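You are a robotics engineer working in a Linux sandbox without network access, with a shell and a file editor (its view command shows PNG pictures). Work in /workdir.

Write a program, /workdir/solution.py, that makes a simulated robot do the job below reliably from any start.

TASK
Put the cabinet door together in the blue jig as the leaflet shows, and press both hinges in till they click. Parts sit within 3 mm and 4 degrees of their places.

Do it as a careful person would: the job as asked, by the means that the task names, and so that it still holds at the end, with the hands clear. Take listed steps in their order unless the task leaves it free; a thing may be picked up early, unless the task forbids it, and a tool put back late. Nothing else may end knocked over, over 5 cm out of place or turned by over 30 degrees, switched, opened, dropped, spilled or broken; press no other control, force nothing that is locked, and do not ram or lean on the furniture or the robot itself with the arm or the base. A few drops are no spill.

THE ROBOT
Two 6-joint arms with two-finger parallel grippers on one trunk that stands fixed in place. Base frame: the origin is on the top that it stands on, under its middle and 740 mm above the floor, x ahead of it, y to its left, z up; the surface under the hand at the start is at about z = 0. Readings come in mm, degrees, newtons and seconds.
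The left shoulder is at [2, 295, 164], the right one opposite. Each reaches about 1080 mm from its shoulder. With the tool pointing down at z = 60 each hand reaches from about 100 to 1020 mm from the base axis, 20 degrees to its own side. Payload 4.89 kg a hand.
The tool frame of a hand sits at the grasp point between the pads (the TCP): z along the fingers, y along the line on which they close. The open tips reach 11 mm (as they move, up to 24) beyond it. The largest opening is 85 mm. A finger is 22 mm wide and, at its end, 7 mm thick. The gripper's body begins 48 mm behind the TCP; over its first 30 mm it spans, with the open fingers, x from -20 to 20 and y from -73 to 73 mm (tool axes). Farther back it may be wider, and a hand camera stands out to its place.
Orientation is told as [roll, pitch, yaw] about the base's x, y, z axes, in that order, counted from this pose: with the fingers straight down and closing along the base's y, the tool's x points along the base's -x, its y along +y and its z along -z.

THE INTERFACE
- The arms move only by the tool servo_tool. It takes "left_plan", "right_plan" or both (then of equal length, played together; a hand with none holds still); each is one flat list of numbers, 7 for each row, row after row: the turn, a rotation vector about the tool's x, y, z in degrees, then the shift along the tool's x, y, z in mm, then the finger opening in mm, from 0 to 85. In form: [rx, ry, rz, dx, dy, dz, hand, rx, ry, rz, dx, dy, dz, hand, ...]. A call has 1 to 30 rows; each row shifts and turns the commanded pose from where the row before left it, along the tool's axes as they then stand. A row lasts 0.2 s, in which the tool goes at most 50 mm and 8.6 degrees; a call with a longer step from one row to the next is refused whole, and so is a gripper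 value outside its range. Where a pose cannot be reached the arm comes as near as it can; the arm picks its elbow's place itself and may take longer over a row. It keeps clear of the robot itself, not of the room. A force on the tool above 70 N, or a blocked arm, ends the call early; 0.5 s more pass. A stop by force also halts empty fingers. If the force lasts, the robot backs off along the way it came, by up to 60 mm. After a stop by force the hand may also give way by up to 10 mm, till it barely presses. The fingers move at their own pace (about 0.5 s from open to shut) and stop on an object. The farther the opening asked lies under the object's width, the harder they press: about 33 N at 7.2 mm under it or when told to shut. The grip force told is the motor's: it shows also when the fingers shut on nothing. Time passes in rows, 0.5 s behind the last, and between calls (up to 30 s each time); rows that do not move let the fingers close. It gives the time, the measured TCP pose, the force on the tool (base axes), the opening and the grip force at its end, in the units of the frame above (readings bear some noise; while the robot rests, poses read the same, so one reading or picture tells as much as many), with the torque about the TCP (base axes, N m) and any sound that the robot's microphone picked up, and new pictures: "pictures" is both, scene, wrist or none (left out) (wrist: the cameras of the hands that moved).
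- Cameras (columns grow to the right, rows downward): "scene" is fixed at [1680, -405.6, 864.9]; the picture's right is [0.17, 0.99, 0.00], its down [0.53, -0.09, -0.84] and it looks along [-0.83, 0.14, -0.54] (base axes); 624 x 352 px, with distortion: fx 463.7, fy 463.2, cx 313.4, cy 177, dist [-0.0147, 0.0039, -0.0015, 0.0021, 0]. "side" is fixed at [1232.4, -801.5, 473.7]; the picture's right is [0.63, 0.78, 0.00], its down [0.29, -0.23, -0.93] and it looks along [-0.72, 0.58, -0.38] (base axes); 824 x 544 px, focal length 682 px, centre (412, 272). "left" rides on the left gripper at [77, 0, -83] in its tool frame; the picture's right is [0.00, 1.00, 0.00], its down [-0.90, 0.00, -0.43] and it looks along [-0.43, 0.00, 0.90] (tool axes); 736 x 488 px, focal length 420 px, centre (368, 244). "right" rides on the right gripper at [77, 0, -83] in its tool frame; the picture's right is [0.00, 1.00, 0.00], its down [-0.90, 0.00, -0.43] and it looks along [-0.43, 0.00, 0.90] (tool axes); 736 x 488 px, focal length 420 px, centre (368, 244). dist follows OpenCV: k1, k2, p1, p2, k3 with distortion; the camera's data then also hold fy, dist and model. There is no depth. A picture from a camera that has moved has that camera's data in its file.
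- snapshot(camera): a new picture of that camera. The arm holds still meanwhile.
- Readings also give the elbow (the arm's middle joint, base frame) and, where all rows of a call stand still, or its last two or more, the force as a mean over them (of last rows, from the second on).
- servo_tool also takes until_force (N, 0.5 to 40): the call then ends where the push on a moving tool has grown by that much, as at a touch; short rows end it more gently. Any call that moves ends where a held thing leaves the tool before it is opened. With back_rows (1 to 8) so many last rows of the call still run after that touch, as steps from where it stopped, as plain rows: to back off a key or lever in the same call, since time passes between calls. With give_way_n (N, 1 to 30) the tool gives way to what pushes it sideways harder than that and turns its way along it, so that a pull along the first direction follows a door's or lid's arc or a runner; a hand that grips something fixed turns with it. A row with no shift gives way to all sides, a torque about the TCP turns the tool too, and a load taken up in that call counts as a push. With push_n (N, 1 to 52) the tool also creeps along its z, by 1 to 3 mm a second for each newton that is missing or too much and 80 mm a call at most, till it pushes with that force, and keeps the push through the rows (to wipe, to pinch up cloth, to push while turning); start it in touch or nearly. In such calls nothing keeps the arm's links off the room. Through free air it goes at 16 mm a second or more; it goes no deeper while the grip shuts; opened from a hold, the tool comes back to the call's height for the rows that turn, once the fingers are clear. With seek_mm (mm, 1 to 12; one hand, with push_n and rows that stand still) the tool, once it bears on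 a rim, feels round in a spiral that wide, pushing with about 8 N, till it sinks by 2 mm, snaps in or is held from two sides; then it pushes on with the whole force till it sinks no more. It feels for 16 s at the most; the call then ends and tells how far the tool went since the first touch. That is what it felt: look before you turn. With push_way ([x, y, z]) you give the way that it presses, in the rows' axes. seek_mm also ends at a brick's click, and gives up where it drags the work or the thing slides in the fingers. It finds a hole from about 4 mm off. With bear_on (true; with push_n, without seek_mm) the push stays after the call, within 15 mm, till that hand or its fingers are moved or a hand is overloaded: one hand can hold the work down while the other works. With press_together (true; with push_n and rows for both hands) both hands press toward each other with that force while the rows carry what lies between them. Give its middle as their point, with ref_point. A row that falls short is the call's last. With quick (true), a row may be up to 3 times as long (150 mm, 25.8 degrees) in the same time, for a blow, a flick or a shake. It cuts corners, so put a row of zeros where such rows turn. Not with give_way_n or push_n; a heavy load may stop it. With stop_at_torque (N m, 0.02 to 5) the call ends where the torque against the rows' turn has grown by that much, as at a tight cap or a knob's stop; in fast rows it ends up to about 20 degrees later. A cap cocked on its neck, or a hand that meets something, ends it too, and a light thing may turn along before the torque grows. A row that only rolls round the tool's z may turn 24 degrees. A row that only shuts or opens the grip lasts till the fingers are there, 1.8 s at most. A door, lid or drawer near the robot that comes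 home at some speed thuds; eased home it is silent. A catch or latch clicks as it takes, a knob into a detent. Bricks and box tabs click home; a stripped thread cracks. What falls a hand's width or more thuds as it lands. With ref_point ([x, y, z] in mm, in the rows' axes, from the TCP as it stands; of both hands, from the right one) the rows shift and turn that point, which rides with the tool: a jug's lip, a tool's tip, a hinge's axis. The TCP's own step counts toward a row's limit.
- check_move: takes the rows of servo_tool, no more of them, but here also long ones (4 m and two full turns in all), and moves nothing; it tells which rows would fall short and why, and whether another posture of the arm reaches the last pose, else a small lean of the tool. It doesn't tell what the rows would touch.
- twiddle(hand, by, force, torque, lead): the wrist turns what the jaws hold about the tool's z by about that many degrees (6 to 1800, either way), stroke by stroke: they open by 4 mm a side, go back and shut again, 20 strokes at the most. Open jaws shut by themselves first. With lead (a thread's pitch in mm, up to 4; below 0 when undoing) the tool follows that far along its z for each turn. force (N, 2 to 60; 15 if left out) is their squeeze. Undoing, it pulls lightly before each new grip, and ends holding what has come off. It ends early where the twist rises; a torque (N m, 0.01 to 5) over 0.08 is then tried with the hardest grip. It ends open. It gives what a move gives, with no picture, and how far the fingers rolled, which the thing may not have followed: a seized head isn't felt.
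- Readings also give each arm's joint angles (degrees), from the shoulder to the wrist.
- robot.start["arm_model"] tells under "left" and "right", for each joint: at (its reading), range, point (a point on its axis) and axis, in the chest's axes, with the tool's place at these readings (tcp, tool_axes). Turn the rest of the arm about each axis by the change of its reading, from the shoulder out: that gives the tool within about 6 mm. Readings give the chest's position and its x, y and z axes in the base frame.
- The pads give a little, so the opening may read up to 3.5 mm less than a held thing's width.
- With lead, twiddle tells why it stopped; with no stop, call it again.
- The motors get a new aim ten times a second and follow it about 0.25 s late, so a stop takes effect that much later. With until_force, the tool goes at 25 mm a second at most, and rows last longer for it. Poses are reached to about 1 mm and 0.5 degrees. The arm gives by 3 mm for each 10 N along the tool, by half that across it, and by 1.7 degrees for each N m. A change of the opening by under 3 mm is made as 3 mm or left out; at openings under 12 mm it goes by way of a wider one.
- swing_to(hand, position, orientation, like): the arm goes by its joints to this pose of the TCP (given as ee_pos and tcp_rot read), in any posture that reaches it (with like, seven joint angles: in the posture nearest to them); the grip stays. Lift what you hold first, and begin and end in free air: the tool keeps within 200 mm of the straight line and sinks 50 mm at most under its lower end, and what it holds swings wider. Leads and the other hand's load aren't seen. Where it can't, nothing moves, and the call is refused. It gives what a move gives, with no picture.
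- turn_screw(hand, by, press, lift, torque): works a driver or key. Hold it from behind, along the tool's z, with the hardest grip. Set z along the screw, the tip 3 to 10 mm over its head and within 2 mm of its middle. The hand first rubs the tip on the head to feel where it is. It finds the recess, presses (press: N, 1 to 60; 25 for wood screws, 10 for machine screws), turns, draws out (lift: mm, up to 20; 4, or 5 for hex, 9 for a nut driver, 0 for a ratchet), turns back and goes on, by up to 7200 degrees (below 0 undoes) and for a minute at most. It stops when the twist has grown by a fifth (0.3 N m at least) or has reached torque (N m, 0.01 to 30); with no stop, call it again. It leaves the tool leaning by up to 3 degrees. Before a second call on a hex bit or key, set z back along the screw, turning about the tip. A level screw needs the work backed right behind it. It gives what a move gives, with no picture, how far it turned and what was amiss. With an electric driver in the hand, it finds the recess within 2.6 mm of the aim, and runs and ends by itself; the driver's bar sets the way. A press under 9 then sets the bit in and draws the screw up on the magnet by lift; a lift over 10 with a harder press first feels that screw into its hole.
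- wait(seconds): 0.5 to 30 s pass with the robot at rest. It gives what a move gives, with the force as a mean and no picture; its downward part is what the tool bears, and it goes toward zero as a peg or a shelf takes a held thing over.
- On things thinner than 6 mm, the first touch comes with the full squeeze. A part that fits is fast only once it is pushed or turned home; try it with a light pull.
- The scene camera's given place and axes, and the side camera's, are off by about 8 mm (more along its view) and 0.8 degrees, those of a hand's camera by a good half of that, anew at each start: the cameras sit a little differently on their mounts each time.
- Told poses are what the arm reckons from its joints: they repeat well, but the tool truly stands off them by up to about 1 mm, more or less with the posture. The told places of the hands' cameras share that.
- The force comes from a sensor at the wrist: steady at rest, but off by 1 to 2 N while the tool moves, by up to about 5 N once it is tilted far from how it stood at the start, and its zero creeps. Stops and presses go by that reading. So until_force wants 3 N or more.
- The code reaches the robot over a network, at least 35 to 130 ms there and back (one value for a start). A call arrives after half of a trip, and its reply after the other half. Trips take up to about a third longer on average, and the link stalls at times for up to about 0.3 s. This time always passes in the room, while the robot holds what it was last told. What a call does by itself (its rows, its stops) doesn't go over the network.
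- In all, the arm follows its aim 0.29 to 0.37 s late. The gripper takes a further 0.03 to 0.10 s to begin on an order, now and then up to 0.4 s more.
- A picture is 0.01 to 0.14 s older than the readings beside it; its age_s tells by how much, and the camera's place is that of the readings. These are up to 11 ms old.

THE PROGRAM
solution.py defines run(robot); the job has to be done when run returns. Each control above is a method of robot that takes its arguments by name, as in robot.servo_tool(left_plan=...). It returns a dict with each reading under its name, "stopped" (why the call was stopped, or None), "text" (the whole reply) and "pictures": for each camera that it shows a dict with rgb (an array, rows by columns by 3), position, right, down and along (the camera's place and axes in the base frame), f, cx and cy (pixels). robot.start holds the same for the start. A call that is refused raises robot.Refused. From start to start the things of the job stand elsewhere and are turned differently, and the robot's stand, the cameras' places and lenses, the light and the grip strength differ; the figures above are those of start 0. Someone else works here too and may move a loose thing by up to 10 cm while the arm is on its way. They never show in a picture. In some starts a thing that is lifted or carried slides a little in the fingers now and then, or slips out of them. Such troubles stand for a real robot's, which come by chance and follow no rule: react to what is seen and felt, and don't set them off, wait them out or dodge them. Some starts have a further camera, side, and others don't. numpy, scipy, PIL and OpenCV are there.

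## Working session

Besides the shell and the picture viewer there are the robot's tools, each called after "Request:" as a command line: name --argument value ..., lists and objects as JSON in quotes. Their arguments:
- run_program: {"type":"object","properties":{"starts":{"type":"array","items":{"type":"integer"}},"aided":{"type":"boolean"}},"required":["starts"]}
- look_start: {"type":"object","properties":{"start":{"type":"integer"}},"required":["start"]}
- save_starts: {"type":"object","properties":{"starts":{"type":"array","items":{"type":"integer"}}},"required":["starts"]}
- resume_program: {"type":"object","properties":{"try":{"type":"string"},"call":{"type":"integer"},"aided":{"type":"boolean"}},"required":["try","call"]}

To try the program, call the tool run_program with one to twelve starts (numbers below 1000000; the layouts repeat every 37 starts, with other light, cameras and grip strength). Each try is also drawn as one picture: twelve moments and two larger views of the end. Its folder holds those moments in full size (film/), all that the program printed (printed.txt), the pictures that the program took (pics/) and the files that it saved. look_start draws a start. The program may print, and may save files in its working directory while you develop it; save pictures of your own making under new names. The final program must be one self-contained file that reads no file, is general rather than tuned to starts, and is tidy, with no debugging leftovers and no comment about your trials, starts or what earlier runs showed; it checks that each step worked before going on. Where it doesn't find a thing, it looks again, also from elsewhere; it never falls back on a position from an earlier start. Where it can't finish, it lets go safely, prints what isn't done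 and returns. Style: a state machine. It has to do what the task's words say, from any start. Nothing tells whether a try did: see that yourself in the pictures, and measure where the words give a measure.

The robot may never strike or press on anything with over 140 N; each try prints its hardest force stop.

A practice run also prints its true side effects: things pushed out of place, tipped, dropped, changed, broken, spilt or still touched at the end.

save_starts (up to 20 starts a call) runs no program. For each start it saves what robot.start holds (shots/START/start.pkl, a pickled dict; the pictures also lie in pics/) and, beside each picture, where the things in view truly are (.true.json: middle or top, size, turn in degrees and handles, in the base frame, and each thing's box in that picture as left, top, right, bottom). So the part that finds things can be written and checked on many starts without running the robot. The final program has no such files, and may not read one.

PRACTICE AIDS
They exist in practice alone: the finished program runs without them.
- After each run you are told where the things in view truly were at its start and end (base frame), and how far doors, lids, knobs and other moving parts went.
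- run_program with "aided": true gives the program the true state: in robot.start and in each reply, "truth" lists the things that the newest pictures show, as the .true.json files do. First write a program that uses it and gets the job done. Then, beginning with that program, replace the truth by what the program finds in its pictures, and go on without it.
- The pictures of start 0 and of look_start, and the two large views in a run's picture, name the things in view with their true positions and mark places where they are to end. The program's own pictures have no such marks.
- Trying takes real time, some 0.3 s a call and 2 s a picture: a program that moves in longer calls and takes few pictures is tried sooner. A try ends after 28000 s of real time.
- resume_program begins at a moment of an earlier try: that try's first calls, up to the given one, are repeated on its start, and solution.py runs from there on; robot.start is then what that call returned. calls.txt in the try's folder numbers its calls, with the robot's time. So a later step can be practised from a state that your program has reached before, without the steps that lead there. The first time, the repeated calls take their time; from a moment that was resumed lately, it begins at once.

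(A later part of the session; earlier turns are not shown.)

```bash
cd /workdir; cat src/p6_grasp.py; cat dev/dbg.py dev/res.py dev/data.py dev/fake.py dev/ed.py
```

```text
# ---------------------------------------------------------------- choosing grips

def both_ways(*values):
    return sorted({s * v for v in values for s in SIDES})


STILE_PINCHES = [(1, 19, box(both_ways(0, 25, 50), (0,), both_ways(0, 5.5, 12))),
                 (2, 57, box(both_ways(0, 25, 50), both_ways(0, 7), (0,)))]
# Per kind: the axis on which the fingers close, the width there, and places for the middle between the tips.
PINCHES = {'plain stile': STILE_PINCHES, 'bored stile': STILE_PINCHES,
           'panel': [(1, 5.6, box(both_ways(0, 35, 70, 82), (0,), both_ways(0, 28, 42)))],
           'rail': [(0, 57, box((0,), both_ways(0, 5.5, 7.5), both_ways(0, 10, 18, 26, 34))),
                    (1, 19, box(both_ways(0, 8), (0,), both_ways(0, 12, 24, 34)))],
           'hinge': [(1, 15.8, box((21, 27, 38, 50), (0,), (2.8, 5.5, 13))), (0, 34, box((0,), (0,), (-1.5,)))]}
BACKING = np.array([0, 6, 14, 24, 38, 60.0])    # stations on the way to a grip
LIFT = 35.0
PLIERS_OPENING = 35.0
RESTING = {'plain stile': [Z, -Z, Y, -Y], 'bored stile': [Z, -Z, Y, -Y], 'rail': [Y, -Y], 'panel': [Y, -Y], 'hinge': [Z]}
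NO_LOAD = np.zeros((0, 3))


class Grips:
    """Ways to hold a part at one width: tool poses in the part's frame, how good each is, the
    opening to come in with, and the goal (a pose and the gates before it) that they serve."""

    def __init__(self, axis, width, tools, merits, openings=None, goal=None):
        self.axis, self.width, self.tools, self.merits, self.goal = axis, width, tools, merits, goal
        self.openings = np.full(len(tools), width + 14.0) if openings is None else openings

    def only(self, chosen):
        return Grips(self.axis, self.width, self.tools[chosen], self.merits[chosen], self.openings[chosen], self.goal)


def pinches(kind, axis, width, tips):
    """The grips that close along this axis of the part with enough of the pads on it."""
    closing, solids = np.eye(3)[axis], SHAPES[kind].solids
    level = turn(closing, np.arange(0, 360, 15)) @ axes(np.roll(closing, 1), np.roll(closing, 2))
    turned = np.concatenate([level, level @ turn(Z, 180)])
    tools = (shift(tips)[:, None] @ turned @ shift(0, 0, -tip_reach(width))).reshape(-1, 4, 4)
    pad = box(np.linspace(-10, 10, 6), (0,), tip_reach(width) - np.linspace(1, 36, 14))
    touch = np.array([solids.distance(moved(tools, pad + s * (width / 2 - 1.5) * Y)) < 0 for s in SIDES])
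    area = touch.sum(2).min(0)
    balls = gripper_balls(width + 6)
    good = ((solids.distance(moved(tools, balls[:, :3])) - balls[:, 3]).min(1) > 1) & (area >= 12)
    middles = moved(tools[good], (touch.all(0)[good] @ pad / area[good, None])[:, None])[:, 0]
    slant = np.degrees(np.arccos(np.minimum(abs(tools[good, :3, 2]).max(1), 1)))
    return Grips(axis, width, tools[good], 0.7 * np.log(area[good]) - np.linalg.norm(middles, axis=1) / 35 - slant / 30)


GRIPS = {kind: [pinches(kind, *pinch) for pinch in ways] for kind, ways in PINCHES.items()}


def ranked(choice):
    """The grips one by one, the best first."""
    return sorted((grips.only(i) for grips in choice for i in range(len(grips.tools))), key=lambda grip: -grip.merits)


def best_merit(choice):
    return max([grips.merits.max() for grips in choice] + [-5])


def room(space, stations, least, spare=JOINT_SPARE):
    """The least clearance over each row's stations (tool poses); rows under least aren't followed up."""
    gaps = np.full(len(stations[0]), np.inf)
    for tools in stations:
        live = gaps >= least
        if live.any():
            gaps[live] = np.minimum(gaps[live], space.clearance(space.linkage.joints(tools[live], spare)))
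    return gaps


def backed(tools):
    return [tools @ shift(0, 0, -back) for back in BACKING]


def takeable(cell, arm, part, choice):
    """Those of the grips with which the arm can take the part where it lies."""
    found = []
    for grips in choice:
        tools = part.pose @ grips.tools
        shut = room(cell.space(arm, grips.width, [part], NO_LOAD), [tools, shift(0, 0, LIFT) @ tools], 0.9)
        gaps, openings = np.zeros((2, len(tools)))
        for play, least in ((24, 4), (16, 2.5), (10, 1.5)):
            left = (shut >= 0.9) & (openings == 0)
            coming = room(cell.space(arm, grips.width + play, load=NO_LOAD), backed(tools[left]), least)
            fits = np.flatnonzero(left)[coming >= least]
            gaps[fits] = np.minimum(coming[coming >= least], shut[fits] + 4)
            openings[fits] = grips.width + play
        merits = grips.merits + np.minimum(gaps, 6) / 6
        found.append(Grips(grips.axis, grips.width, grips.tools, merits, openings, grips.goal).only(openings > 0))
    return [grips for grips in found if len(grips.tools)]


def placeable(cell, arm, part, choice, goals):
    """Those of the grips with which the arm can bring the part to one of the goals, and leave it there."""
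    found = []
    for grips, (T, gates) in itertools.product(choice, goals):
        way = [shift(gate) @ T @ grips.tools for gate in [np.zeros(3), *gates]]
        gaps = room(cell.space(arm, grips.width, [part], NO_LOAD), way, 0.5)
        live = gaps >= 0.5
        leaving = room(cell.space(arm, grips.width + 14, [part], NO_LOAD), backed(way[0][live]), 0.5)
        gaps[live] = np.minimum(gaps[live] + 4, leaving)
        merits = grips.merits + np.minimum(gaps, 6) / 6
        found.append(Grips(grips.axis, grips.width, grips.tools, merits, grips.openings, (T, gates)).only(gaps >= 0.5))
    return [grips for grips in found if len(grips.tools)]


def resting_poses(cell, part, count=1500):
    """Poses in which the part would lie free on the board."""
    ups = np.array(RESTING[part.kind])[RNG.integers(0, len(RESTING[part.kind]), count)]
    yaws = RNG.integers(0, 2, count) * 180 + RNG.uniform(-1, 1, count) * (6 if 'stile' in part.kind else 90)
    poses = shift(RNG.uniform((-380, -140, 0), (380, 130, 0), (count, 3))) @ turn(Z, yaws) @ inv(axes(ups, X))
    poses[:, 2, 3] = BOARD_Z - moved(poses, part.shape.corners)[..., 2].min(1)
    points = moved(poses, load_points(part))
    others = solids_of(cell.things([part]))
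    apart = Solids(others.faces[1:]).distance(moved(cell.kit.pose, points)).min(1)
    return cell.kit.pose @ poses[(abs(points[..., :2]) < (400, 150)).all((1, 2)) & (apart > 14)]


def layable(cell, arm, part, choice, goals=()):
    """Those of the grips with which the arm can lay the part down where it can then be taken for a goal."""
    fitting = placeable(cell, arm, part, GRIPS[part.kind], goals) if goals else GRIPS[part.kind]
    found = []
    for T in resting_poses(cell, part)[:150]:
        laying = placeable(cell, arm, part, choice, [(T, [LIFT * Z])])
        with part.supposed(T):
            onward = laying and takeable(cell, arm, part, fitting)
        if onward:
            for grips in laying:
                grips.merits += 2 * best_merit(onward) - gap(part.pose, T)[0] / 400
            found += laying
        if len(found) > 25:
            break
    return found


def meetings(cell, giver, taker, part, choice, goals):
    """Pairs of grips, the best first: one to hold the part out in the air, one to take it over for a goal."""
    with giver.supposed(PARKED[giver.hand]):
        fitting = placeable(cell, taker, part, GRIPS[part.kind], goals)
    holds = ranked(choice)
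    if not holds or not fitting:
        return []
    count = 3000
    holds = [holds[i] for i in RNG.integers(0, min(len(holds), 150), count)]
    poses = (cell.kit.pose @ shift(RNG.uniform((60, -110, 170), (300, -40, 330), (count, 3)))
             @ turn(Z, RNG.uniform(0, 360, count)) @ turn(Y, RNG.normal(0, 8, count)) @ turn(X, RNG.uniform(0, 360, count)))
    tools = poses @ np.array([grip.tools for grip in holds])
    gaps = room(cell.space(giver, holds[0].width + 14, [part], NO_LOAD), backed(tools)[::5], 25)
    gaps = np.minimum(gaps, solids_of(cell.things([part])).distance(moved(poses, load_points(part))).min(1))
    pairs = []
    for i in np.flatnonzero((gaps > 25) & (tools[:, 2, 2] < -0.2))[:200]:
        with part.supposed(poses[i]), giver.supposed(tools[i]):
            taking = ranked(takeable(cell, taker, part, fitting))
        if taking:
            hold = holds[i]
            pairs.append((Grips(hold.axis, hold.width, hold.tools, hold.merits, hold.openings, (poses[i], [np.zeros(3)])),
                          taking[0]))
        if len(pairs) > 25:
            break
    return sorted(pairs, key=lambda pair: -pair[0].merits - pair[1].merits)


def pliers(cell, arm, hinge, seat):
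    """Tool poses that put one finger on a wing of the hinge and the other behind the stile."""
    tools = []
    for (slant, x, y), s, roll in itertools.product([(30, -13, 13), (25, -18, 10), (40, -11, 15)], SIDES, (0, 180)):
        along = -turn(Z, s * slant)[:3, 0]
        tools.append(seat @ axes(along, np.cross(Z, along), (x, s * y, -8)) @ shift(0, 0, -tip_reach(21)) @ turn(Z, roll))
    tools = np.array(tools)
    return tools[room(cell.space(arm, PLIERS_OPENING, [hinge]), backed(tools), 2) >= 2]


def load_points(part):
    return np.vstack([part.shape.corners[::max(1, len(part.shape.corners) // 30)], part.shape.skin[:60]])


def is_feasible(cell, arm, part, grip):
    """Whether there are free ways to the grip, and with the part from there to the first gate."""
    T, gates = grip.goal
    tool = part.pose @ grip.tools
    if cell.space(arm, grip.openings).route(arm.tool, tool @ shift(0, 0, -BACKING[-1])) is None:
        return False
    carrying = cell.space(arm, grip.width, [part], moved(inv(grip.tools), load_points(part)))
    return carrying.route(shift(0, 0, LIFT) @ tool, shift(gates[0]) @ T @ grip.tools) is not None


def first_feasible(cell, arm, part, choice):
    return next((grip for grip in ranked(choice)[:20] if is_feasible(cell, arm, part, grip)), None)


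import pickle
np.set_printoptions(precision=2, suppress=True, linewidth=200)
def note(*a):
    print(*[('%.2f' % x if isinstance(x, (float, np.floating)) else x) for x in a], flush=True)
def tell(cell, p):
    T = inv(cell.kit.pose) @ p.pose
    note('  ', p.kind, T[:3, 3].round(1), 'x', T[:3, 0], 'up', T[2, :3], 'sup', p.support, int(p.seen), 'cover', getattr(p, 'cover', 0))
SHOTS = [0]
def shot(cell, views, name, part=None):
    SHOTS[0] += 1
    if not views: return
    things = [t for t in cell.things() if part is None or t.kind != part.kind or gap(t.pose, part.pose)[0] > 25] + ([part] if part else [])
    solids, ims = solids_of(things), []
    for v in views:
        im = np.ascontiguousarray(v.image[..., ::-1].clip(0, 255).astype(np.uint8))
        for t in things:
            P = moved(t.pose, t.shape.edges); P = P[v.shows(P, solids)]
            for u in v.pixels(P):
                cv2.circle(im, tuple(u.round().astype(int)), 0, (0, 0, 255) if t is part else (255, 255, 0) if t.kind == 'kit' else (255, 0, 255), -1)
        ims.append(im)
    ims += [ims[0] * 0] * (-len(ims) % 3 if len(ims) > 3 else 0)
    cv2.imwrite('d%02d_%s.jpg' % (SHOTS[0], name), np.vstack([np.hstack(ims[i:i + 3]) for i in range(0, len(ims), 3)]), [1, 90])
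    pickle.dump(([(v.camera, v.told, v.pose, v.wobble, v.fingers and v.fingers.faces, v.balls) for v in views], [(t.kind, t.pose) for t in cell.things()], part and (part.kind, part.pose)),
                open('d%02d_%s.pkl' % (SHOTS[0], name), 'wb'))
CALLS = [0]
_call = Cell.call
def call(self, *a, **k):
    CALLS[0] += 1
    r = _call(self, *a, **k)
    odd = [l for l in r['text'].split('\n') if l.strip() and not l.startswith(('time_s', 'left_', 'right_', 'left joints allow', 'right joints allow', 'chest'))]
    keys = [x for x in r if not x.startswith(('time_s', 'left_', 'right_', 'left joints allow', 'right joints allow', 'chest', 'text', 'stopped', 'pictures'))]
    if odd or keys: note('   #', CALLS[0], odd, {x: r[x] for x in keys})
    return r
Cell.call = call
_snap = Cell.view
def snap(self, camera, picture=None):
    CALLS[0] += picture is None
    return _snap(self, camera, picture)
Cell.view = snap
def dump(job, state):
    c = job.cell
    if c.kit.pose is None: return
    ix = lambda p: c.parts.index(p) if p in c.parts else None
    allp = job.places + job.stands
    g = getattr(job, 'grip', None)
    d = dict(state=state, kit=c.kit.pose, mounts=c.mounts, parts=[(p.kind, p.pose) for p in c.parts], fitted=[ix(p.part) for p in job.places],
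             arms={h: (a.aim, a.asked, ix(a.held), a.grasp, a.width) for h, a in c.arms.items()}, part=ix(job.part), worker=job.worker.hand,
             target=job.target and allp.index(job.target), place=job.place and allp.index(job.place), grip=g.__dict__ if g else None,
             alike=getattr(job, 'alike', None), then=getattr(job, 'then', None) and job.then.__name__,
             next_grip=job.next_grip and job.next_grip.__dict__, clicked=[p.clicked for p in job.places], clicks=c.clicks, trail=job.trail)
    pickle.dump(d, open('s%03d_%s.pkl' % (CALLS[0], state), 'wb'))
def run(robot):
    if 'RESUME' not in globals():
        return Job(robot).run()
    import base64
    d = pickle.loads(base64.b64decode(RESUME)); CALLS[0] = d['call']
    start = dict(robot.start); start['arm_model'] = d['arm_model']
    start['pictures'] = {h: dict(p, rgb=np.zeros((488, 736, 3), np.uint8)) for h, p in d['pictures'].items()}
    robot.start = start
    job = Job(robot); c = job.cell; allp = job.places + job.stands
    c.kit.pose, c.mounts, c.parts = d['kit'], d['mounts'], [Thing(*p) for p in d['parts']]
    at = lambda L, i: None if i is None else L[i]
    for p, i in zip(job.places, d['fitted']): p.part = at(c.parts, i)
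    for h, (aim, asked, held, grasp, width) in d.get('arms', {}).items():
        a = c.arms[h]; a.aim, a.asked, a.held, a.grasp, a.width = aim, asked, at(c.parts, held), grasp, width
    job.part, job.target, job.place, job.alike = at(c.parts, d.get('part')), at(allp, d.get('target')), at(allp, d.get('place')), d.get('alike')
    job.worker, job.watcher = c.arms[d.get('worker', 'right')], c.arms[other(d.get('worker', 'right'))]
    if d.get('grip'): job.grip = Grips(**d['grip'])
    if d.get('then'): job.then = getattr(job, d['then'])
    if d.get('next_grip'): job.next_grip = Grips(**d['next_grip'])
    for p, k in zip(job.places, d.get('clicked', [])): p.clicked = k
    job.in_doubt = False
    c.clicks, job.trail = d.get('clicks', 0), d.get('trail', [])
    first = getattr(job, d['state'])
    def once():
        del job.survey
        return first
    job.survey = once
    job.run()
"""res.py run call [state]: builds solution.py to resume there"""
import sys,glob,pickle,base64,os,re
run,call=sys.argv[1],int(sys.argv[2])
d=pickle.load(open(sorted(glob.glob(f'/workdir/runs/{run}/s{call:03d}_*.pkl'),key=os.path.getmtime)[-1],'rb'));d['call']=call
if len(sys.argv)>3: d['state']=sys.argv[3]
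n=int(re.search(r'start(\d+)',run)[1]);f=f'/workdir/shots/{n}/start.pkl'
st=pickle.load(open(f if os.path.exists(f) else f'/workdir/shots/{n%37}/start.pkl','rb'))
d['arm_model']=st['arm_model'];d['pictures']={h:{k:st['pictures'][h][k] for k in('f','cx','cy')} for h in('left','right')}
os.system('sh /workdir/dev/b.sh dev/dbg.py '+' '.join(sys.argv[4:]))
open('/workdir/solution.py','a').write('\nRESUME = %r\n'%base64.b64encode(pickle.dumps(d)).decode())
print(d['state'])
import sys,glob,json,pickle,time,os;sys.path.insert(0,'/workdir');sys.path.insert(0,'/workdir/dev')
import numpy as np,cv2
np.set_printoptions(precision=2,suppress=True,linewidth=170)
import lib as S
from lib import *
from lay import things
from mont import mont
STARTS=[0,1,2,4,5,8,13,16,19,23,25,26]
def pic(f):
    j=json.load(open(f[:-4]+'.json'));j['rgb']=cv2.imread(f)[...,::-1];return j
def survey(s):
    d=sorted(glob.glob(f'/workdir/runs/00[78]_start{s}'))[0]
    kit,rec=pickle.load(open(d+'/survey.pkl','rb'))
    fs=[f for f in sorted(glob.glob(d+'/pics/*.png')) if '/000_' not in f]
    fingers=Solids.around(gripper_clouds(85)).at(inv(CAMERA))
    return kit,[View(pic(f),c,np.eye(4),fingers,b) for f,(c,t,b) in zip(fs,rec)]
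def truth(s):
    os.chdir('/workdir');T=things(s)
    b=[t for t in T if t['name']=='door panel'][0]
    K=shift(b['centre'][0],b['centre'][1],0)@turn(Z,135)@shift(-295,-40,0)
    return K,T
def draw(view,things,scale=1,col=None,solids=None):
    im=cv2.resize(view.image[...,::-1].clip(0,255).astype(np.uint8),None,fx=scale,fy=scale,interpolation=cv2.INTER_CUBIC)
    solids=solids or solids_of(things)
    for i,t in enumerate(things):
        P=moved(t.pose,t.shape.edges);P=P[view.shows(P,solids)]
        c=(255,255,0) if t.kind=='kit' else [(0,0,255),(255,0,255),(0,255,255),(0,140,255)][i%4]
        for u in view.pixels(P): cv2.circle(im,tuple(((u+.5)*scale-.5).round().astype(int)),0 if scale<2 else 1,c,-1)
    return im
def calibrated(s):
    K0,V=survey(s);K,P,mounts,vp=pickle.load(open('/workdir/dev/cal.pkl','rb'))[s]
    for v,(p,w) in zip(V,vp):
        v.pose,v.wobble=p,w;v.fingers=Solids.around(gripper_clouds(85)).at(inv(CAMERA@mounts[v.camera]))
    return V,Thing('kit',K),[Thing('bored stile',P[0]),Thing('panel',P[1])],mounts
def load_shot(f):
    """views, things, part of a dumped shot"""
    d=os.path.dirname(f);V,T,P=pickle.load(open(f,'rb'));js={g:json.load(open(g[:-4]+'.json')) for g in sorted(glob.glob(d+'/pics/*.png'))}
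    out=[]
    for c,told,p,w,fi,b in V:
        m=[g for g,j in js.items() if g.endswith(c+'.png') and np.linalg.norm(np.array(j['position'])-told[:3,3])<.12]
        v=View(pic(m[0]),c,np.eye(4),fi and Solids(fi),b);v.pose,v.wobble=p,w;v.files=m;out.append(v)
    return out,[Thing(*t) for t in T],P and Thing(*P)
import builtins
def note(*a):
    print(*[('%.2f' % x if isinstance(x, (float, np.floating)) else x) for x in a], flush=True)
S.note=note;S.shot=lambda *a:0;S.tell=lambda *a:0
from fake import Fake
def job_from(s,things):
    """a job on the kinematic fake with these things known"""
    j=Job(Fake(s,S));c=j.cell;c.kit.pose=things[0].pose;c.parts=list(things[1:]);c.park(j.watcher)
    for pl in j.places:
        for p in c.parts:
            if p.kind==pl.kind and np.linalg.norm((inv(c.kit.pose)@p.pose)[:3,3]-pl.pose[:3,3])<6: pl.part=p
    return j
import sys,pickle,time;sys.path.insert(0,'/workdir')
import numpy as np
np.set_printoptions(precision=2,suppress=True,linewidth=170)
from lay import things
def truthT(t,S):
    return S.shift(t['centre'])@S.turn(S.Z,t['yaw'])
class Fake:
    """kinematic stand-in for the robot: no pictures"""
    class Refused(Exception):pass
    def __init__(s,n,S):
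        s.S=S;s.start=pickle.load(open(f'/workdir/shots/{n}/start.pkl','rb'));s.r=dict(s.start);s.L={h:S.Linkage(h,s.start) for h in S.HANDS}
        s.T={h:S.pose(S.Rotation.from_euler('xyz',s.r[h+'_tcp_rot'],degrees=True).as_matrix(),s.r[h+'_ee_pos'])@S.DOWN for h in S.HANDS}
    def servo_tool(s,**kw):
        S=s.S;s.r=dict(s.r)
        for h in S.HANDS:
            if h+'_plan' in kw:
                rows=np.reshape(kw[h+'_plan'],(-1,7));assert len(rows)<=30
                for r in rows:
                    assert np.linalg.norm(r[:3])<8.6 and np.linalg.norm(r[3:6])<50,r
                    s.T[h]=s.T[h]@S.from_step(np.r_[r[3:6],r[:3]])
                s.r['time_s']+=len(rows)*.2+.6;s.r[h+'_opening']=rows[-1,6]
                s.r[h+'_ee_pos']=s.T[h][:3,3];s.r[h+'_tcp_rot']=S.Rotation.from_matrix((s.T[h]@S.DOWN)[:3,:3]).as_euler('xyz',degrees=True)
                s.r[h+'_joint angles']=np.insert(s.L[h].joints(s.T[h])[0],2,0)
        return s.r
    def snapshot(s,camera):
        p=dict(s.start['pictures'][camera])
        if camera in s.T:
            C=s.T[camera]@s.S.CAMERA;p.update(position=C[:3,3],right=C[:3,0],down=C[:3,1],along=C[:3,2])
        return {'pictures':{camera:p}}
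def sub(f,a,b):
    f='/workdir/'+f
    s=open(f).read(); assert s.count(a)==1,(f,a,s.count(a)); open(f,'w').write(s.replace(a,b))
J='src/p7_job.py'
```

```bash
cd /workdir; sed -n 1,300p src/p7_job.py
```

```text
# ---------------------------------------------------------------- the job

class Place:
    """Where a part belongs (kit frame), and how it gets there.

    It goes by the gates (offsets), and then along its way into a mouth that is so deep.
    """

    def __init__(self, kind, T, gates, mouth, way=-Z):
        self.kind, self.pose, self.gates, self.mouth, self.way = kind, T, np.array(gates, float), mouth, way
        self.part, self.clicked = None, False
        self.short = 1.5 * (kind == 'hinge')        # a hinge stands proud till it is pressed


ALIKE = {kind: [np.eye(4)] + [turn(axis, 180) for axis in turns] for kind, turns in     # turns that change nothing
         {'plain stile': [Z], 'bored stile': [], 'rail': [X], 'panel': [X, Y, Z], 'hinge': []}.items()}
SETTLED = np.array([1.0] * 3 + [0.6] * 3)
# Views: the hand, its eye, what it looks at, and the picture's downward direction (kit frame).
OVERVIEW = [('left', (450, -30, 400), (370, -30, 0), X), ('left', (190, -230, 400), (200, -70, 30), -Y),
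            ('left', (340, -130, 430), (340, -100, 0), -Y), ('left', (330, 60, 400), (320, 30, 0), -Y),
            ('right', (-40, -70, 470), (-40, -70, 0), -Y), ('right', (-270, -90, 420), (-320, -110, 0), -Y),
            ('right', (-330, -90, 400), (-370, -50, 0), -X), ('right', (60, -40, 470), (30, -20, 0), X - Y)]
DOOR_VIEWS = [('left', (170, -180, 330), (10, 40, 160), -Z), ('right', (-120, -150, 400), (-10, 40, 170), -Z)]


class Job:
    """The state machine: each state does one thing and names the next one."""

    def __init__(self, robot):
        self.cell = Cell(robot)
        self.cell.parts = [Thing(kind) for kind in ('panel', 'plain stile', 'plain stile', 'rail', 'rail', 'hinge', 'hinge')]
        self.worker, self.watcher = self.cell.arms['right'], self.cell.arms['left']
        self.lower = Place('plain stile', shift(0, DOOR_Y, 52.5), [(0, -24, 128), (0, -3, 107), (0, -0.5, 33)], 28)
        self.rails = [Place('rail', shift(s * 121.6, DOOR_Y, 134) @ turn(Z, 90 - 90 * s),
                            [(-s * 30, -10, 40), (-s * 1.5, -0.3, 13)], 8.6) for s in SIDES]
        self.panel = Place('panel', shift(0, DOOR_Y, 133), [(0, -22, 150), (0, 0, 129)], 124)
        self.upper = Place('bored stile', shift(0, DOOR_Y, 215.5), [(0, -26, 36), (0, -0.5, 13)], 8.6)
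        self.hinges = [Place('hinge', axes(-Y, Z, (s * BORE_X, DOOR_Y - 9.5, 215.5 + BORE_Z)),
                             [(0, -45, 0), (0, -15.5, 0)], 11.5, Y) for s in SIDES]
        self.leaflet = [[self.lower], self.rails, [self.panel], [self.upper], self.hinges]
        # To be taken anew, a rail can stand midway in the stile's groove, and the panel in its clips.
        self.stands = [Place('rail', shift(0, DOOR_Y, 134) @ turn(Z, yaw), [(0, -10, 40), (0, 0, 13)], 8.6)
                       for yaw in (0, 180)] + [Place('panel', PANEL_CLIPS, [(0, 0, 50), (0, 0, 27)], 22)]
        self.part = self.target = self.place = None     # the part at hand, its place, and where it goes now
        self.grip = self.next_grip = self.then = None   # how it is held, and the state that follows its carrying
        self.alike, self.trail = np.eye(4), []
        self.setbacks, self.in_doubt = 0, True

    def run(self):
        state, troubles = self.survey, 0
        for _ in range(400):
            note('STATE', state.__name__, self.cell.readings['time_s'], CALLS[0]), dump(self, state.__name__)  #D
            try:
                state = state()
            except Trouble as trouble:
                print(f'{state.__name__}: {trouble}')
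                state, troubles = self.recover, troubles + 1
            if state is None or troubles > MOST_TROUBLES:
                break
        self.finish()

    def again(self, state, reason):
        """Names a state to go back to, but only a few times in a row."""
        self.setbacks += 1
        note('again', reason)  #D
        if self.setbacks > 4:
            raise Trouble(reason)
        return state

    # ---- what is known

    @property
    def places(self):
        return sum(self.leaflet, [])

    @property
    def fitted(self):
        return [place.part for place in self.places if place.part]

    def loose(self, kind=None):
        return [p for p in self.cell.parts if p not in self.fitted and kind in (None, p.kind)]

    def goal(self, place):
        """The pose for a place, taking in how the parts stand that it joins."""
        kit = self.cell.kit.pose
        if place in self.hinges and self.upper.part:
            return self.upper.part.pose @ inv(self.upper.pose) @ place.pose
        if place.kind == 'rail' and self.lower.part:
            stile = inv(kit) @ self.lower.part.pose
            aside = stile[1, 3] + stile[1, 0] / stile[0, 0] * place.pose[0, 3] - DOOR_Y
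            return kit @ shift(0, aside, 0) @ place.pose
        if place in (self.panel, self.upper) and all(rail.part for rail in self.rails):
            left, right = (moved(inv(kit) @ rail.part.pose, np.array([[-19, 0, 57.0]]))[0] for rail in self.rails)
            middle, yaw = (left + right) / 2, np.degrees(np.arctan2(*(right - left)[1::-1]))
            return kit @ shift(middle[0] * (place is self.panel), middle[1], place.pose[2, 3]) @ turn(Z, yaw)
        return kit @ place.pose

    def goals(self, place):
        gates = place.gates @ self.cell.kit.pose[:3, :3].T
        return [(self.goal(place) @ alike, gates) for alike in ALIKE[place.kind]]

    def nearest_alike(self, part, place):
        return min(ALIKE[part.kind], key=lambda alike: gap(self.goal(place) @ alike, part.pose)[1])

    def sits(self, part, place):
        """Whether the part is in this place, with a margin to what the task allows."""
        T = self.goal(place) if place in self.hinges else self.cell.kit.pose @ place.pose
        distance, angle = gap(T @ self.nearest_alike(part, place), part.pose)
        return distance < 2.3 + 2 * place.short and angle < 3 + 2 * place.short

    def tool_at(self, offset):
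        """The tool's pose that puts the held part at this offset from where it is going."""
        return shift(self.cell.kit.pose[:3, :3] @ offset) @ self.goal(self.place) @ self.alike @ inv(self.worker.grasp)

    def off(self):  #D
        step = to_step(inv(self.goal(self.place) @ self.alike) @ self.part.pose).reshape(2, 3)  #D
        return (step @ (inv(self.cell.kit.pose) @ self.goal(self.place) @ self.alike)[:3, :3].T).ravel()  #D
  #D
    def lying_in(self, poses, shape, depth, but):
        """A loose part that a shape at one of these poses would enter by more than this depth."""
        points = moved(np.array(poses), shape.skin)
        return next((p for p in self.loose() if p is not but and p.solids.distance(points).min() < -depth), None)

    def lying_on(self, part):
        return self.lying_in([shift(0, 0, h) @ part.pose for h in (8, 16, 28)], part.shape, 3, part)

    # ---- looking

    def look_round(self, wishes):
        views = []
        for hand, *where in wishes:
            self.cell.park(self.cell.arms[other(hand)])
            views.append(self.cell.look_from(self.cell.arms[hand], *map(np.array, where)))
        return [view for view in views if view]

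    def is_there(self, part, views, slack=1.5 * SETTLED):
        """Whether new pictures show the part where it is thought to be, or can't show it."""
        cell, seen = self.cell, Thing(part.kind, part.pose, slack)
        others = cell.things([part])
        align(views, [seen], [8, 6, 4, 3, 3], hiding=others, wobble=len(views) == 1)
        credible = is_credible(seen, [Clues(view, cell.kit, others[1:], part.middle) for view in views], others)
        note('there', part.kind, seen.support, seen.seen, seen.cover, to_step(inv(part.pose) @ seen.pose))  #D
        if not credible: shot(cell, views[:3], 'there', seen)  #D
        return credible or seen.seen < 60

    def fit_door(self, views, held=()):
        """Fits the jig and the parts in it to new pictures."""
        cell = self.cell
        for part in self.fitted:
            part.slack = SETTLED
        things = [cell.kit, *self.fitted, *held]
        align(views, things, [5, 4, 4, 3, 3, 2, 2], hiding=cell.things(things)[1:], wobble=True)

    def review_door(self, views):
        """Strikes off the parts that have left their places, from the top down to the first that bears."""
        self.fit_door(views)
        for step in self.leaflet[::-1]:
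            for place in step:
                if place.part and not (self.sits(place.part, place) and self.is_there(place.part, views)):
                    place.part, place.clicked = None, False
            if any(place.part for place in step):
                return

    def find_parts(self, views):
        """Finds the loose parts, first where they were and then anywhere; gives those that aren't found."""
        cell = self.cell
        for finder in (refit, search):
            for part in self.loose():
                if (part.pose is None) == (finder is search):
                    found = finder(part if finder is refit else part.kind, views, cell.kit, cell.things([part])[1:])
                    part.pose = found.pose if found else None
        missing = [f'a {part.kind}' for part in cell.parts if part.pose is None]
        if not missing and len(self.loose('plain stile')) == 2 and not self.find_bores(views):
            return ['the bores']
        return missing

    def find_bores(self, views):
        cell, guesses = self.cell, []
        for stile, axis in itertools.product(self.loose('plain stile'), (X, Y)):
            plain, bored = (Thing(kind, T, SETTLED / 10) for kind, T in
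                            (('plain stile', stile.pose), ('bored stile', stile.pose @ turn(axis, 180))))
            for thing in (plain, bored):
                align(views, [thing], [2], hiding=cell.things([stile]))
            guesses.append((bored.evidence - plain.evidence, stile, bored))
        note('bores', np.array([g[0] for g in guesses]))  #D
        gain, stile, bored = max(guesses, key=lambda guess: guess[0])
        if gain > 15:
            cell.parts[cell.parts.index(stile)] = bored
        return gain > 15

    def measure(self, count, focus=None, ahead=()):
        """Measures the held part against the jig and the parts in it, from the hand and from aside.

        ahead are the tool poses that the watching arm has to leave free.
        """
        cell, arm, part = self.cell, self.worker, self.part
        slack = np.array([6, 6, 6, 1, 1, 1.0])
        slack[self.grip.axis::3] = 1.5, 5
        others, views = cell.things([part]), [cell.view(arm.hand)]
        before = part.pose  #D
        for count in (count, 1, 2):
            with arm.supposed(arm.tool, *ahead):
                views += cell.look_at(self.watcher, part, count, focus, 0.1)
            poses = [part.pose] + slid_poses(part, arm.tool, views, cell.kit, others[1:])
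            fits = [Thing(part.kind, T, slack) for T in poses]
            for fit in fits:
                align(views, [fit], [5, 4, 3, 3, 2, 2], hiding=others)
            part.pose, part.slack = max(fits, key=lambda fit: fit.support - 0.06 * (fit is not fits[0])).pose, slack
            self.fit_door(views, [part])
            note('measured', to_step(inv(before) @ part.pose), 'sup', part.support, int(part.seen), 'kit', cell.kit.support)  #D
            shot(cell, views, 'measure', part)  #D
            if part.support > 0.6 and len(views) > 1:
                arm.grasp = inv(arm.tool) @ part.pose
                return
        raise Trouble(f'the {part.kind} is not made out in the hand')

    def measure_for_place(self, count):
        """Measures the held part, above all its leading end."""
        depth = moved(inv(self.cell.kit.pose) @ self.part.pose, self.part.shape.corners) @ self.place.way
        home = self.tool_at(np.zeros(3))
        self.measure(count, self.part.shape.corners[depth > depth.max() - 10],
                     [self.tool_at(self.place.gates[-1]), home, home @ shift(0, 0, -BACKING[-1])])

    # ---- leading a held part

    def lead(self, target, way, home=False):
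        """Leads the held part step by step to a tool pose, yielding sideways to what guides it.

        Tells whether it got there.  A part that is going home is led on till it bears.
        """
        arm = self.worker
        rest = arm.probe(arm.aim)
        length = left = (target - arm.tool)[:3, 3] @ way
        step, aside, checks = 3.0, np.zeros(3), 0
        while checks < 4 and not arm.stopped:
            force, torque = arm.probe(shift(way * min(step, left + 1.5 * home) + aside) @ arm.aim) - rest
            left, push, twist = (target - arm.tool)[:3, 3] @ way, -force @ way, abs(torque @ arm.tool[:3, 1])
            R = self.cell.kit.pose[:3, :3]  #D
            note('lead', self.off(), force @ R, torque @ R)  #D
            if left < 1 and (push > 2.5 or left < -1 or not home):
                return True
            aside = force + way * push
            aside = np.clip((aside - np.clip(aside, -0.6, 0.6)) / 4, -0.6, 0.6)
            step = 3.0 if length - left < 16 else np.clip(left - 12, 3, 20)
            if push > 7 or twist > 0.2:
                step, checks = (-1.0, 1.5)[checks % 2], checks + 1
        return False

    def retrace(self):
        """Takes the held part back by the gates that it has passed."""
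        while self.trail:
            self.worker.feel(self.trail.pop(), 15, 4)

    # ---- states

    def survey(self):
        """Finds the kit, fits the cameras' seats to it, and finds all parts."""
        cell, kit = self.cell, self.cell.kit
        if kit.pose is None:
            pictures = cell.robot.start['pictures']
            kit.pose = spot_kit([cell.view(camera, pictures[camera]) for camera in pictures if camera != 'side'])
        cell.unknown = Solids.around([box((-520, 520), (-220, 170), (0, 150)),
                                      box((-200, 200), (0, 140), (0, 250))]).at(kit.pose)
        views = self.look_round(sorted(OVERVIEW + DOOR_VIEWS * bool(self.fitted), key=lambda wish: wish[0]))
        if len(views) < 3:
            raise Trouble('the arms do not get over the board')
        if not self.fitted:
            kit.pose = spot_kit(views)
        kit.slack = np.array([30, 30, 2, 0.1, 0.1, 3])
        align(views, [kit], np.repeat([16, 12, 8, 6, 5, 3, 2], 3), cell.mounts, self.fitted, wobble=True)
        kit.slack = None
        note('kit', to_step(kit.pose), kit.support, [to_step(m) for m in cell.mounts.values()])  #D
        if kit.support < 0.5:
            raise Trouble('the board with the jig is not found')
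        self.review_door(views)
        missing = self.find_parts(views)
        for _ in range(2):
            if missing:
                note('missing', missing)  #D
                targets = np.c_[np.linspace(450, -450, 6), RNG.uniform(-150, 150, 6), np.zeros(6)]
                views += self.look_round((HANDS[int(at[0] < 0)], at + RNG.normal(0, 70, 3) * (1, 1, 0) + 340 * Z, at, -Y)
                                         for at in targets)
                self.fit_door(views)
                missing = self.find_parts(views)
        shot(cell, views, 'survey')  #D
        if missing:
            raise Trouble(f'not found: {", ".join(missing)}')
        for part in cell.parts:
            part.slack = SETTLED
        align(views, cell.things(), [3, 3, 3, 2, 2], cell.mounts, wobble=True)
        for place in self.places:
            for part in self.loose(place.kind):
                if not place.part and self.sits(part, place):
                    place.part, part.pose = part, part.pose @ self.nearest_alike(part, place)
        cell.unknown, self.in_doubt = None, False
        [tell(cell, p) for p in cell.parts]  #D
        return self.choose
```

```bash
cd /workdir; sed -n 300,570p src/p7_job.py
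```

```text
    def choose(self):
        """Picks the next place by the leaflet and the part for it, or a part that has to make way first."""
        cell = self.cell
        self.worker, self.watcher, self.setbacks = cell.arms['right'], cell.arms['left'], 0
        cell.park(self.watcher)
        if self.in_doubt:
            return self.survey
        if any(place.part and not place.clicked for place in self.hinges):
            return self.press
        places = next(filter(None, ([place for place in step if not place.part] for step in self.leaflet)), None)
        if not places:
            return self.check
        parts = self.loose(places[0].kind)
        merits = np.zeros((len(parts), len(places)))
        if len(parts) > 1:
            for i, part in enumerate(parts):
                taking = takeable(cell, self.worker, part, GRIPS[part.kind])
                merits[i] = [best_merit(placeable(cell, self.worker, part, taking, self.goals(place))) for place in places]
            merits = merits * 1.1 + merits[::-1, ::-1] - [[50 * bool(self.lying_on(part))] for part in parts]
        i, k = np.unravel_index(merits.argmax(), merits.shape)
        self.part, self.target = parts[i], places[k]
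        T, gates = self.goals(self.target)[0]
        way = [shift(gate) @ T for gate in [*gates, gates[-1] / 2, np.zeros(3)]]
        hindrance = self.lying_on(self.part) or self.lying_in(way, self.part.shape, -2, self.part)
        if hindrance:
            self.part, self.target = self.lying_on(hindrance) or hindrance, None
        note('choose', self.part.kind, merits.ravel(), self.target and self.target.pose[:3, 3])  #D
        return self.locate

    def locate(self):
        """Looks closely at the part from two sides."""
        cell, part = self.cell, self.part
        views, known = cell.look_at(self.worker, part, 2), cell.things([part])[1:]
        found = views and refit(part, views, cell.kit, known)
        shot(cell, views, 'locate', found or part)  #D
        if found:
            part.pose = found.pose
            tell(cell, found)  #D
            return self.plan
        found = views and search(part.kind, views[-1:], cell.kit, known, part.middle)
        if not found:
            raise Trouble(f'the {part.kind} is not where it was')
        part.pose = found.pose
        tell(cell, found)  #D
        return self.again(self.locate, f'the {part.kind} is not made out')

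    def plan(self):
        """Finds a grip that brings the part to its place, or else to where it can be taken for that."""
        cell, part = self.cell, self.part
        for _ in HANDS:
            with self.watcher.supposed(PARKED[self.watcher.hand]):
                taking = takeable(cell, self.worker, part, GRIPS[part.kind])
                self.grip = taking and next(filter(None, self.options(taking)), None)
            if self.grip:
                grip = self.grip  #D
                note('plan', self.worker.hand, self.then.__name__, grip.merits, grip.openings, grip.tools[:3, 3], grip.tools[:3, 2], grip.tools[:3, 0], to_step(inv(cell.kit.pose) @ grip.goal[0]))  #D
                cell.park(self.watcher)
                return self.take
            self.worker, self.watcher = self.watcher, self.worker
        neighbour = self.lying_in([part.pose], part.shape, -35, part)
        if not neighbour or not self.target:
            raise Trouble(f'no grip is found for the {part.kind}')
        self.part, self.target = neighbour, None
        return self.locate

    def options(self, taking):
        """Grips for the part, one for each thing that can be done with it; sets what follows its carrying."""
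        cell, arm, part = self.cell, self.worker, self.part
        goals = self.goals(self.target) if self.target else []
        stands = [s for s in self.stands if s.kind == part.kind and gap(part.pose, self.goal(s))[0] > 10]
        self.then = self.line_up
        for self.place in [self.target, *stands] if self.target else stands * (part.kind == 'panel'):
            yield first_feasible(cell, arm, part, placeable(cell, arm, part, taking, self.goals(self.place)))
        self.then = self.lay_down
        yield first_feasible(cell, arm, part, layable(cell, arm, part, taking, goals))
        self.then, self.place = self.hand_over, self.target
        for grip, self.next_grip in meetings(cell, arm, self.watcher, part, taking, goals)[:10]:
            yield grip if is_feasible(cell, arm, part, grip) else None

    def take(self):
        cell, arm, part = self.cell, self.worker, self.part
        tool = part.pose @ self.grip.tools
        arm.grip(self.grip.openings)
        arm.travel(tool @ shift(0, 0, -BACKING[-1]))
        if not self.is_there(part, [cell.view(arm.hand)]):
            return self.again(self.locate, f'the {part.kind} has moved')
        if not arm.feel(tool, 8, 3) or not self.is_there(part, [cell.view(arm.hand)]):
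            note('not arrived', arm.stopped, to_step(inv(tool) @ arm.tool))  #D
            arm.slide(tool @ shift(0, 0, -BACKING[-1]))
            return self.again(self.locate, f'the fingers do not get round the {part.kind}')
        arm.settle(tool)
        arm.grip(0)
        note('gripped', arm.opening, arm.force, to_step(inv(tool) @ arm.tool))  #D
        if abs(arm.opening + 1 - self.grip.width) > 3:
            arm.grip(max(self.grip.openings, arm.opening + 6))
            arm.withdraw()
            return self.again(self.locate, f'the fingers do not close on the {part.kind}')
        arm.held, arm.grasp, arm.width = part, inv(arm.tool) @ part.pose, arm.opening
        if self.watcher.held:
            self.watcher.let_go()
            cell.park(self.watcher)
        elif not arm.feel(shift(0, 0, LIFT) @ arm.aim, 20, 4):
            arm.slide(tool, 3)
            arm.let_go()
            raise Trouble(f'the {part.kind} does not come free')
        note('lifted', arm.opening, arm.force)  #D
        return self.carry

    def carry(self):
        T, gates = self.grip.goal
        self.worker.travel(shift(gates[0]) @ T @ inv(self.worker.grasp))
        self.setbacks = 0
        return self.then

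    def hand_over(self):
        """The watching hand takes the part from the working one, and goes on with it."""
        self.measure(2)
        self.worker.settle(self.grip.goal[0] @ inv(self.worker.grasp))
        self.worker, self.watcher, self.grip, self.then = self.watcher, self.worker, self.next_grip, self.line_up
        return self.take

    def lay_down(self):
        arm = self.worker
        arm.feel(shift(0, 0, -LIFT - 8) @ arm.aim, 4, 3)
        note('laid', to_step(inv(self.grip.goal[0]) @ self.part.pose), arm.stopped)  #D
        arm.let_go()
        self.part.pose = self.grip.goal[0]
        return self.choose

    def line_up(self):
        """Takes the part from gate to gate, and measures it at each."""
        cell, arm, part, gates = self.cell, self.worker, self.part, self.place.gates
        self.alike = self.nearest_alike(part, self.place)
        for i, gate in enumerate(gates):
            if i and not self.lead(self.tool_at(gate), unit((self.tool_at(gate) - arm.tool)[:3, 3])):
                self.retrace()
                return self.again(self.line_up, f'the {part.kind} meets something on its way')
            self.measure_for_place(2 if i == len(gates) - 1 else 1)
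            with self.watcher.supposed(PARKED[self.watcher.hand]):
                stations = [self.tool_at(offset)[None] for offset in (*gates, np.zeros(3))]
                if room(cell.space(arm, None, [part], NO_LOAD), stations, -1.5, 0)[0] < -1.5:
                    raise Trouble(f'the {part.kind} has slid too far in the fingers')
            arm.settle(self.tool_at(gate), 0.4)
            self.trail.append(arm.aim)
            note('gate', i, self.off())  #D
        return self.insert

    def insert(self):
        arm, place = self.worker, self.place
        way = self.cell.kit.pose[:3, :3] @ place.way
        nudge = np.cross(place.way, RNG.normal(size=3)) * 0.25 * self.setbacks
        mouth = self.tool_at(nudge - place.way * (place.mouth + 1.5))
        if arm.feel(mouth):
            arm.settle(mouth, 0.4)
        self.lead(self.tool_at(nudge - place.way * place.short), way, True)
        self.measure_for_place(1)
        note('seated', self.off())  #D
        distance, angle = gap(self.tool_at(-place.way * place.short) @ arm.grasp, self.part.pose)
        if distance > 1.8 or angle > 2 + place.short:
            self.retrace()
            return self.again(self.line_up, f'the {self.part.kind} does not go home')
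        self.trail = []
        return self.release

    def release(self):
        cell, part, place = self.cell, self.part, self.place
        self.worker.let_go()
        part.slack = SETTLED
        views = [cell.view(hand) for hand in HANDS]
        self.fit_door(views, [part])
        note('released', self.off(), part.support)  #D
        shot(self.cell, views, 'released', self.part)  #D
        if part.support < 0.5 or not self.sits(part, place):
            raise Trouble(f'the {part.kind} has not stayed in its place')
        if place is self.target:
            place.part, part.pose = part, part.pose @ self.alike
        cell.park(self.watcher)
        return self.locate if self.target and not place.part else self.choose

    def press(self):
        """Squeezes a hinge's wing and the stile between the fingers till the hinge clicks."""
        cell, arm = self.cell, self.worker
        place = next(place for place in self.hinges if place.part and not place.clicked)
        tools = pliers(cell, arm, place.part, self.goal(place))
        if not len(tools):
            raise Trouble('the fingers do not get at the hinge')
        tool = tools[self.setbacks % len(tools)]
        arm.grip(PLIERS_OPENING)
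        arm.travel(tool @ shift(0, 0, -BACKING[-1]))
        if arm.feel(tool, 6, 3):
            rest, closing = arm.probe(arm.aim)[0], tool[:3, 1]
            for opening in (24, 20, 0):
                arm.grip(opening)
                arm.probe(shift(closing * ((arm.force - rest) @ closing) / 8) @ arm.aim)
                note('squeeze', arm.opening, arm.reading('gripper_force'), arm.force - rest, cell.clicks)  #D
            place.clicked = cell.clicks > sum(hinge.clicked for hinge in self.hinges)
            arm.grip(PLIERS_OPENING)
        arm.withdraw()
        if not place.clicked:
            return self.again(self.press, 'the hinge does not click')
        place.part.pose = self.goal(place)
        return self.choose

    def check(self):
        """Looks at the finished door."""
        views = self.look_round(DOOR_VIEWS)
        self.review_door(views)
        shot(self.cell, views, 'check')  #D
        [tell(self.cell, p) for p in self.cell.parts]  #D
        if self.loose():
            raise Trouble('the door is not as it should be')
        return None

    def recover(self):
        """After a step that went wrong: frees the hands, so that everything can be looked at anew."""
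        cell, self.in_doubt = self.cell, True
        if self.watcher.held:
            self.worker, self.watcher = self.watcher, self.worker
        for arm in (self.watcher, self.worker):
            if not arm.held and cell.space(arm).clearance(arm.joints)[0] < 15:
                arm.grip(arm.opening + 14)
                arm.withdraw()
        cell.park(self.watcher)
        if not self.worker.held:
            self.trail = []
            return self.survey
        self.retrace()
        return self.set_aside

    def set_aside(self):
        """Finds a place to put the held part down as it is held."""
        cell, arm, part = self.cell, self.worker, self.worker.held
        held = [Grips(self.grip.axis, arm.width, inv(arm.grasp)[None], np.zeros(1))]
        self.part, self.target, self.place = part, None, self.stands[-1]
        if part.kind == 'panel':
            choice, self.then = placeable(cell, arm, part, held, self.goals(self.place)), self.line_up
        else:
            choice, self.then = layable(cell, arm, part, held), self.lay_down
        for self.grip in ranked(choice)[:10]:
            T, gates = self.grip.goal
            if cell.space(arm).route(arm.tool, shift(gates[0]) @ T @ self.grip.tools) is not None:
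                return self.carry
        raise Trouble(f'no place is found to put the {part.kind} down')

    def finish(self):
        """Lets go safely, takes the hands clear, and tells what is not done."""
        for arm in self.cell.arms.values():
            with contextlib.suppress(Trouble):
                if arm.held:
                    arm.feel(shift(0, 0, -arm.tool[2, 3]) @ arm.aim, 4, 4)
                    arm.let_go()
            with contextlib.suppress(Trouble):
                self.cell.park(arm)
        for place in self.places:
            if not place.part:
                print(f'Not done: a {place.kind} is not in its place.')
            elif place in self.hinges and not place.clicked:
                print('Not done: a hinge has not clicked.')


MOST_TROUBLES = 3


def run(robot):
    Job(robot).run()
```

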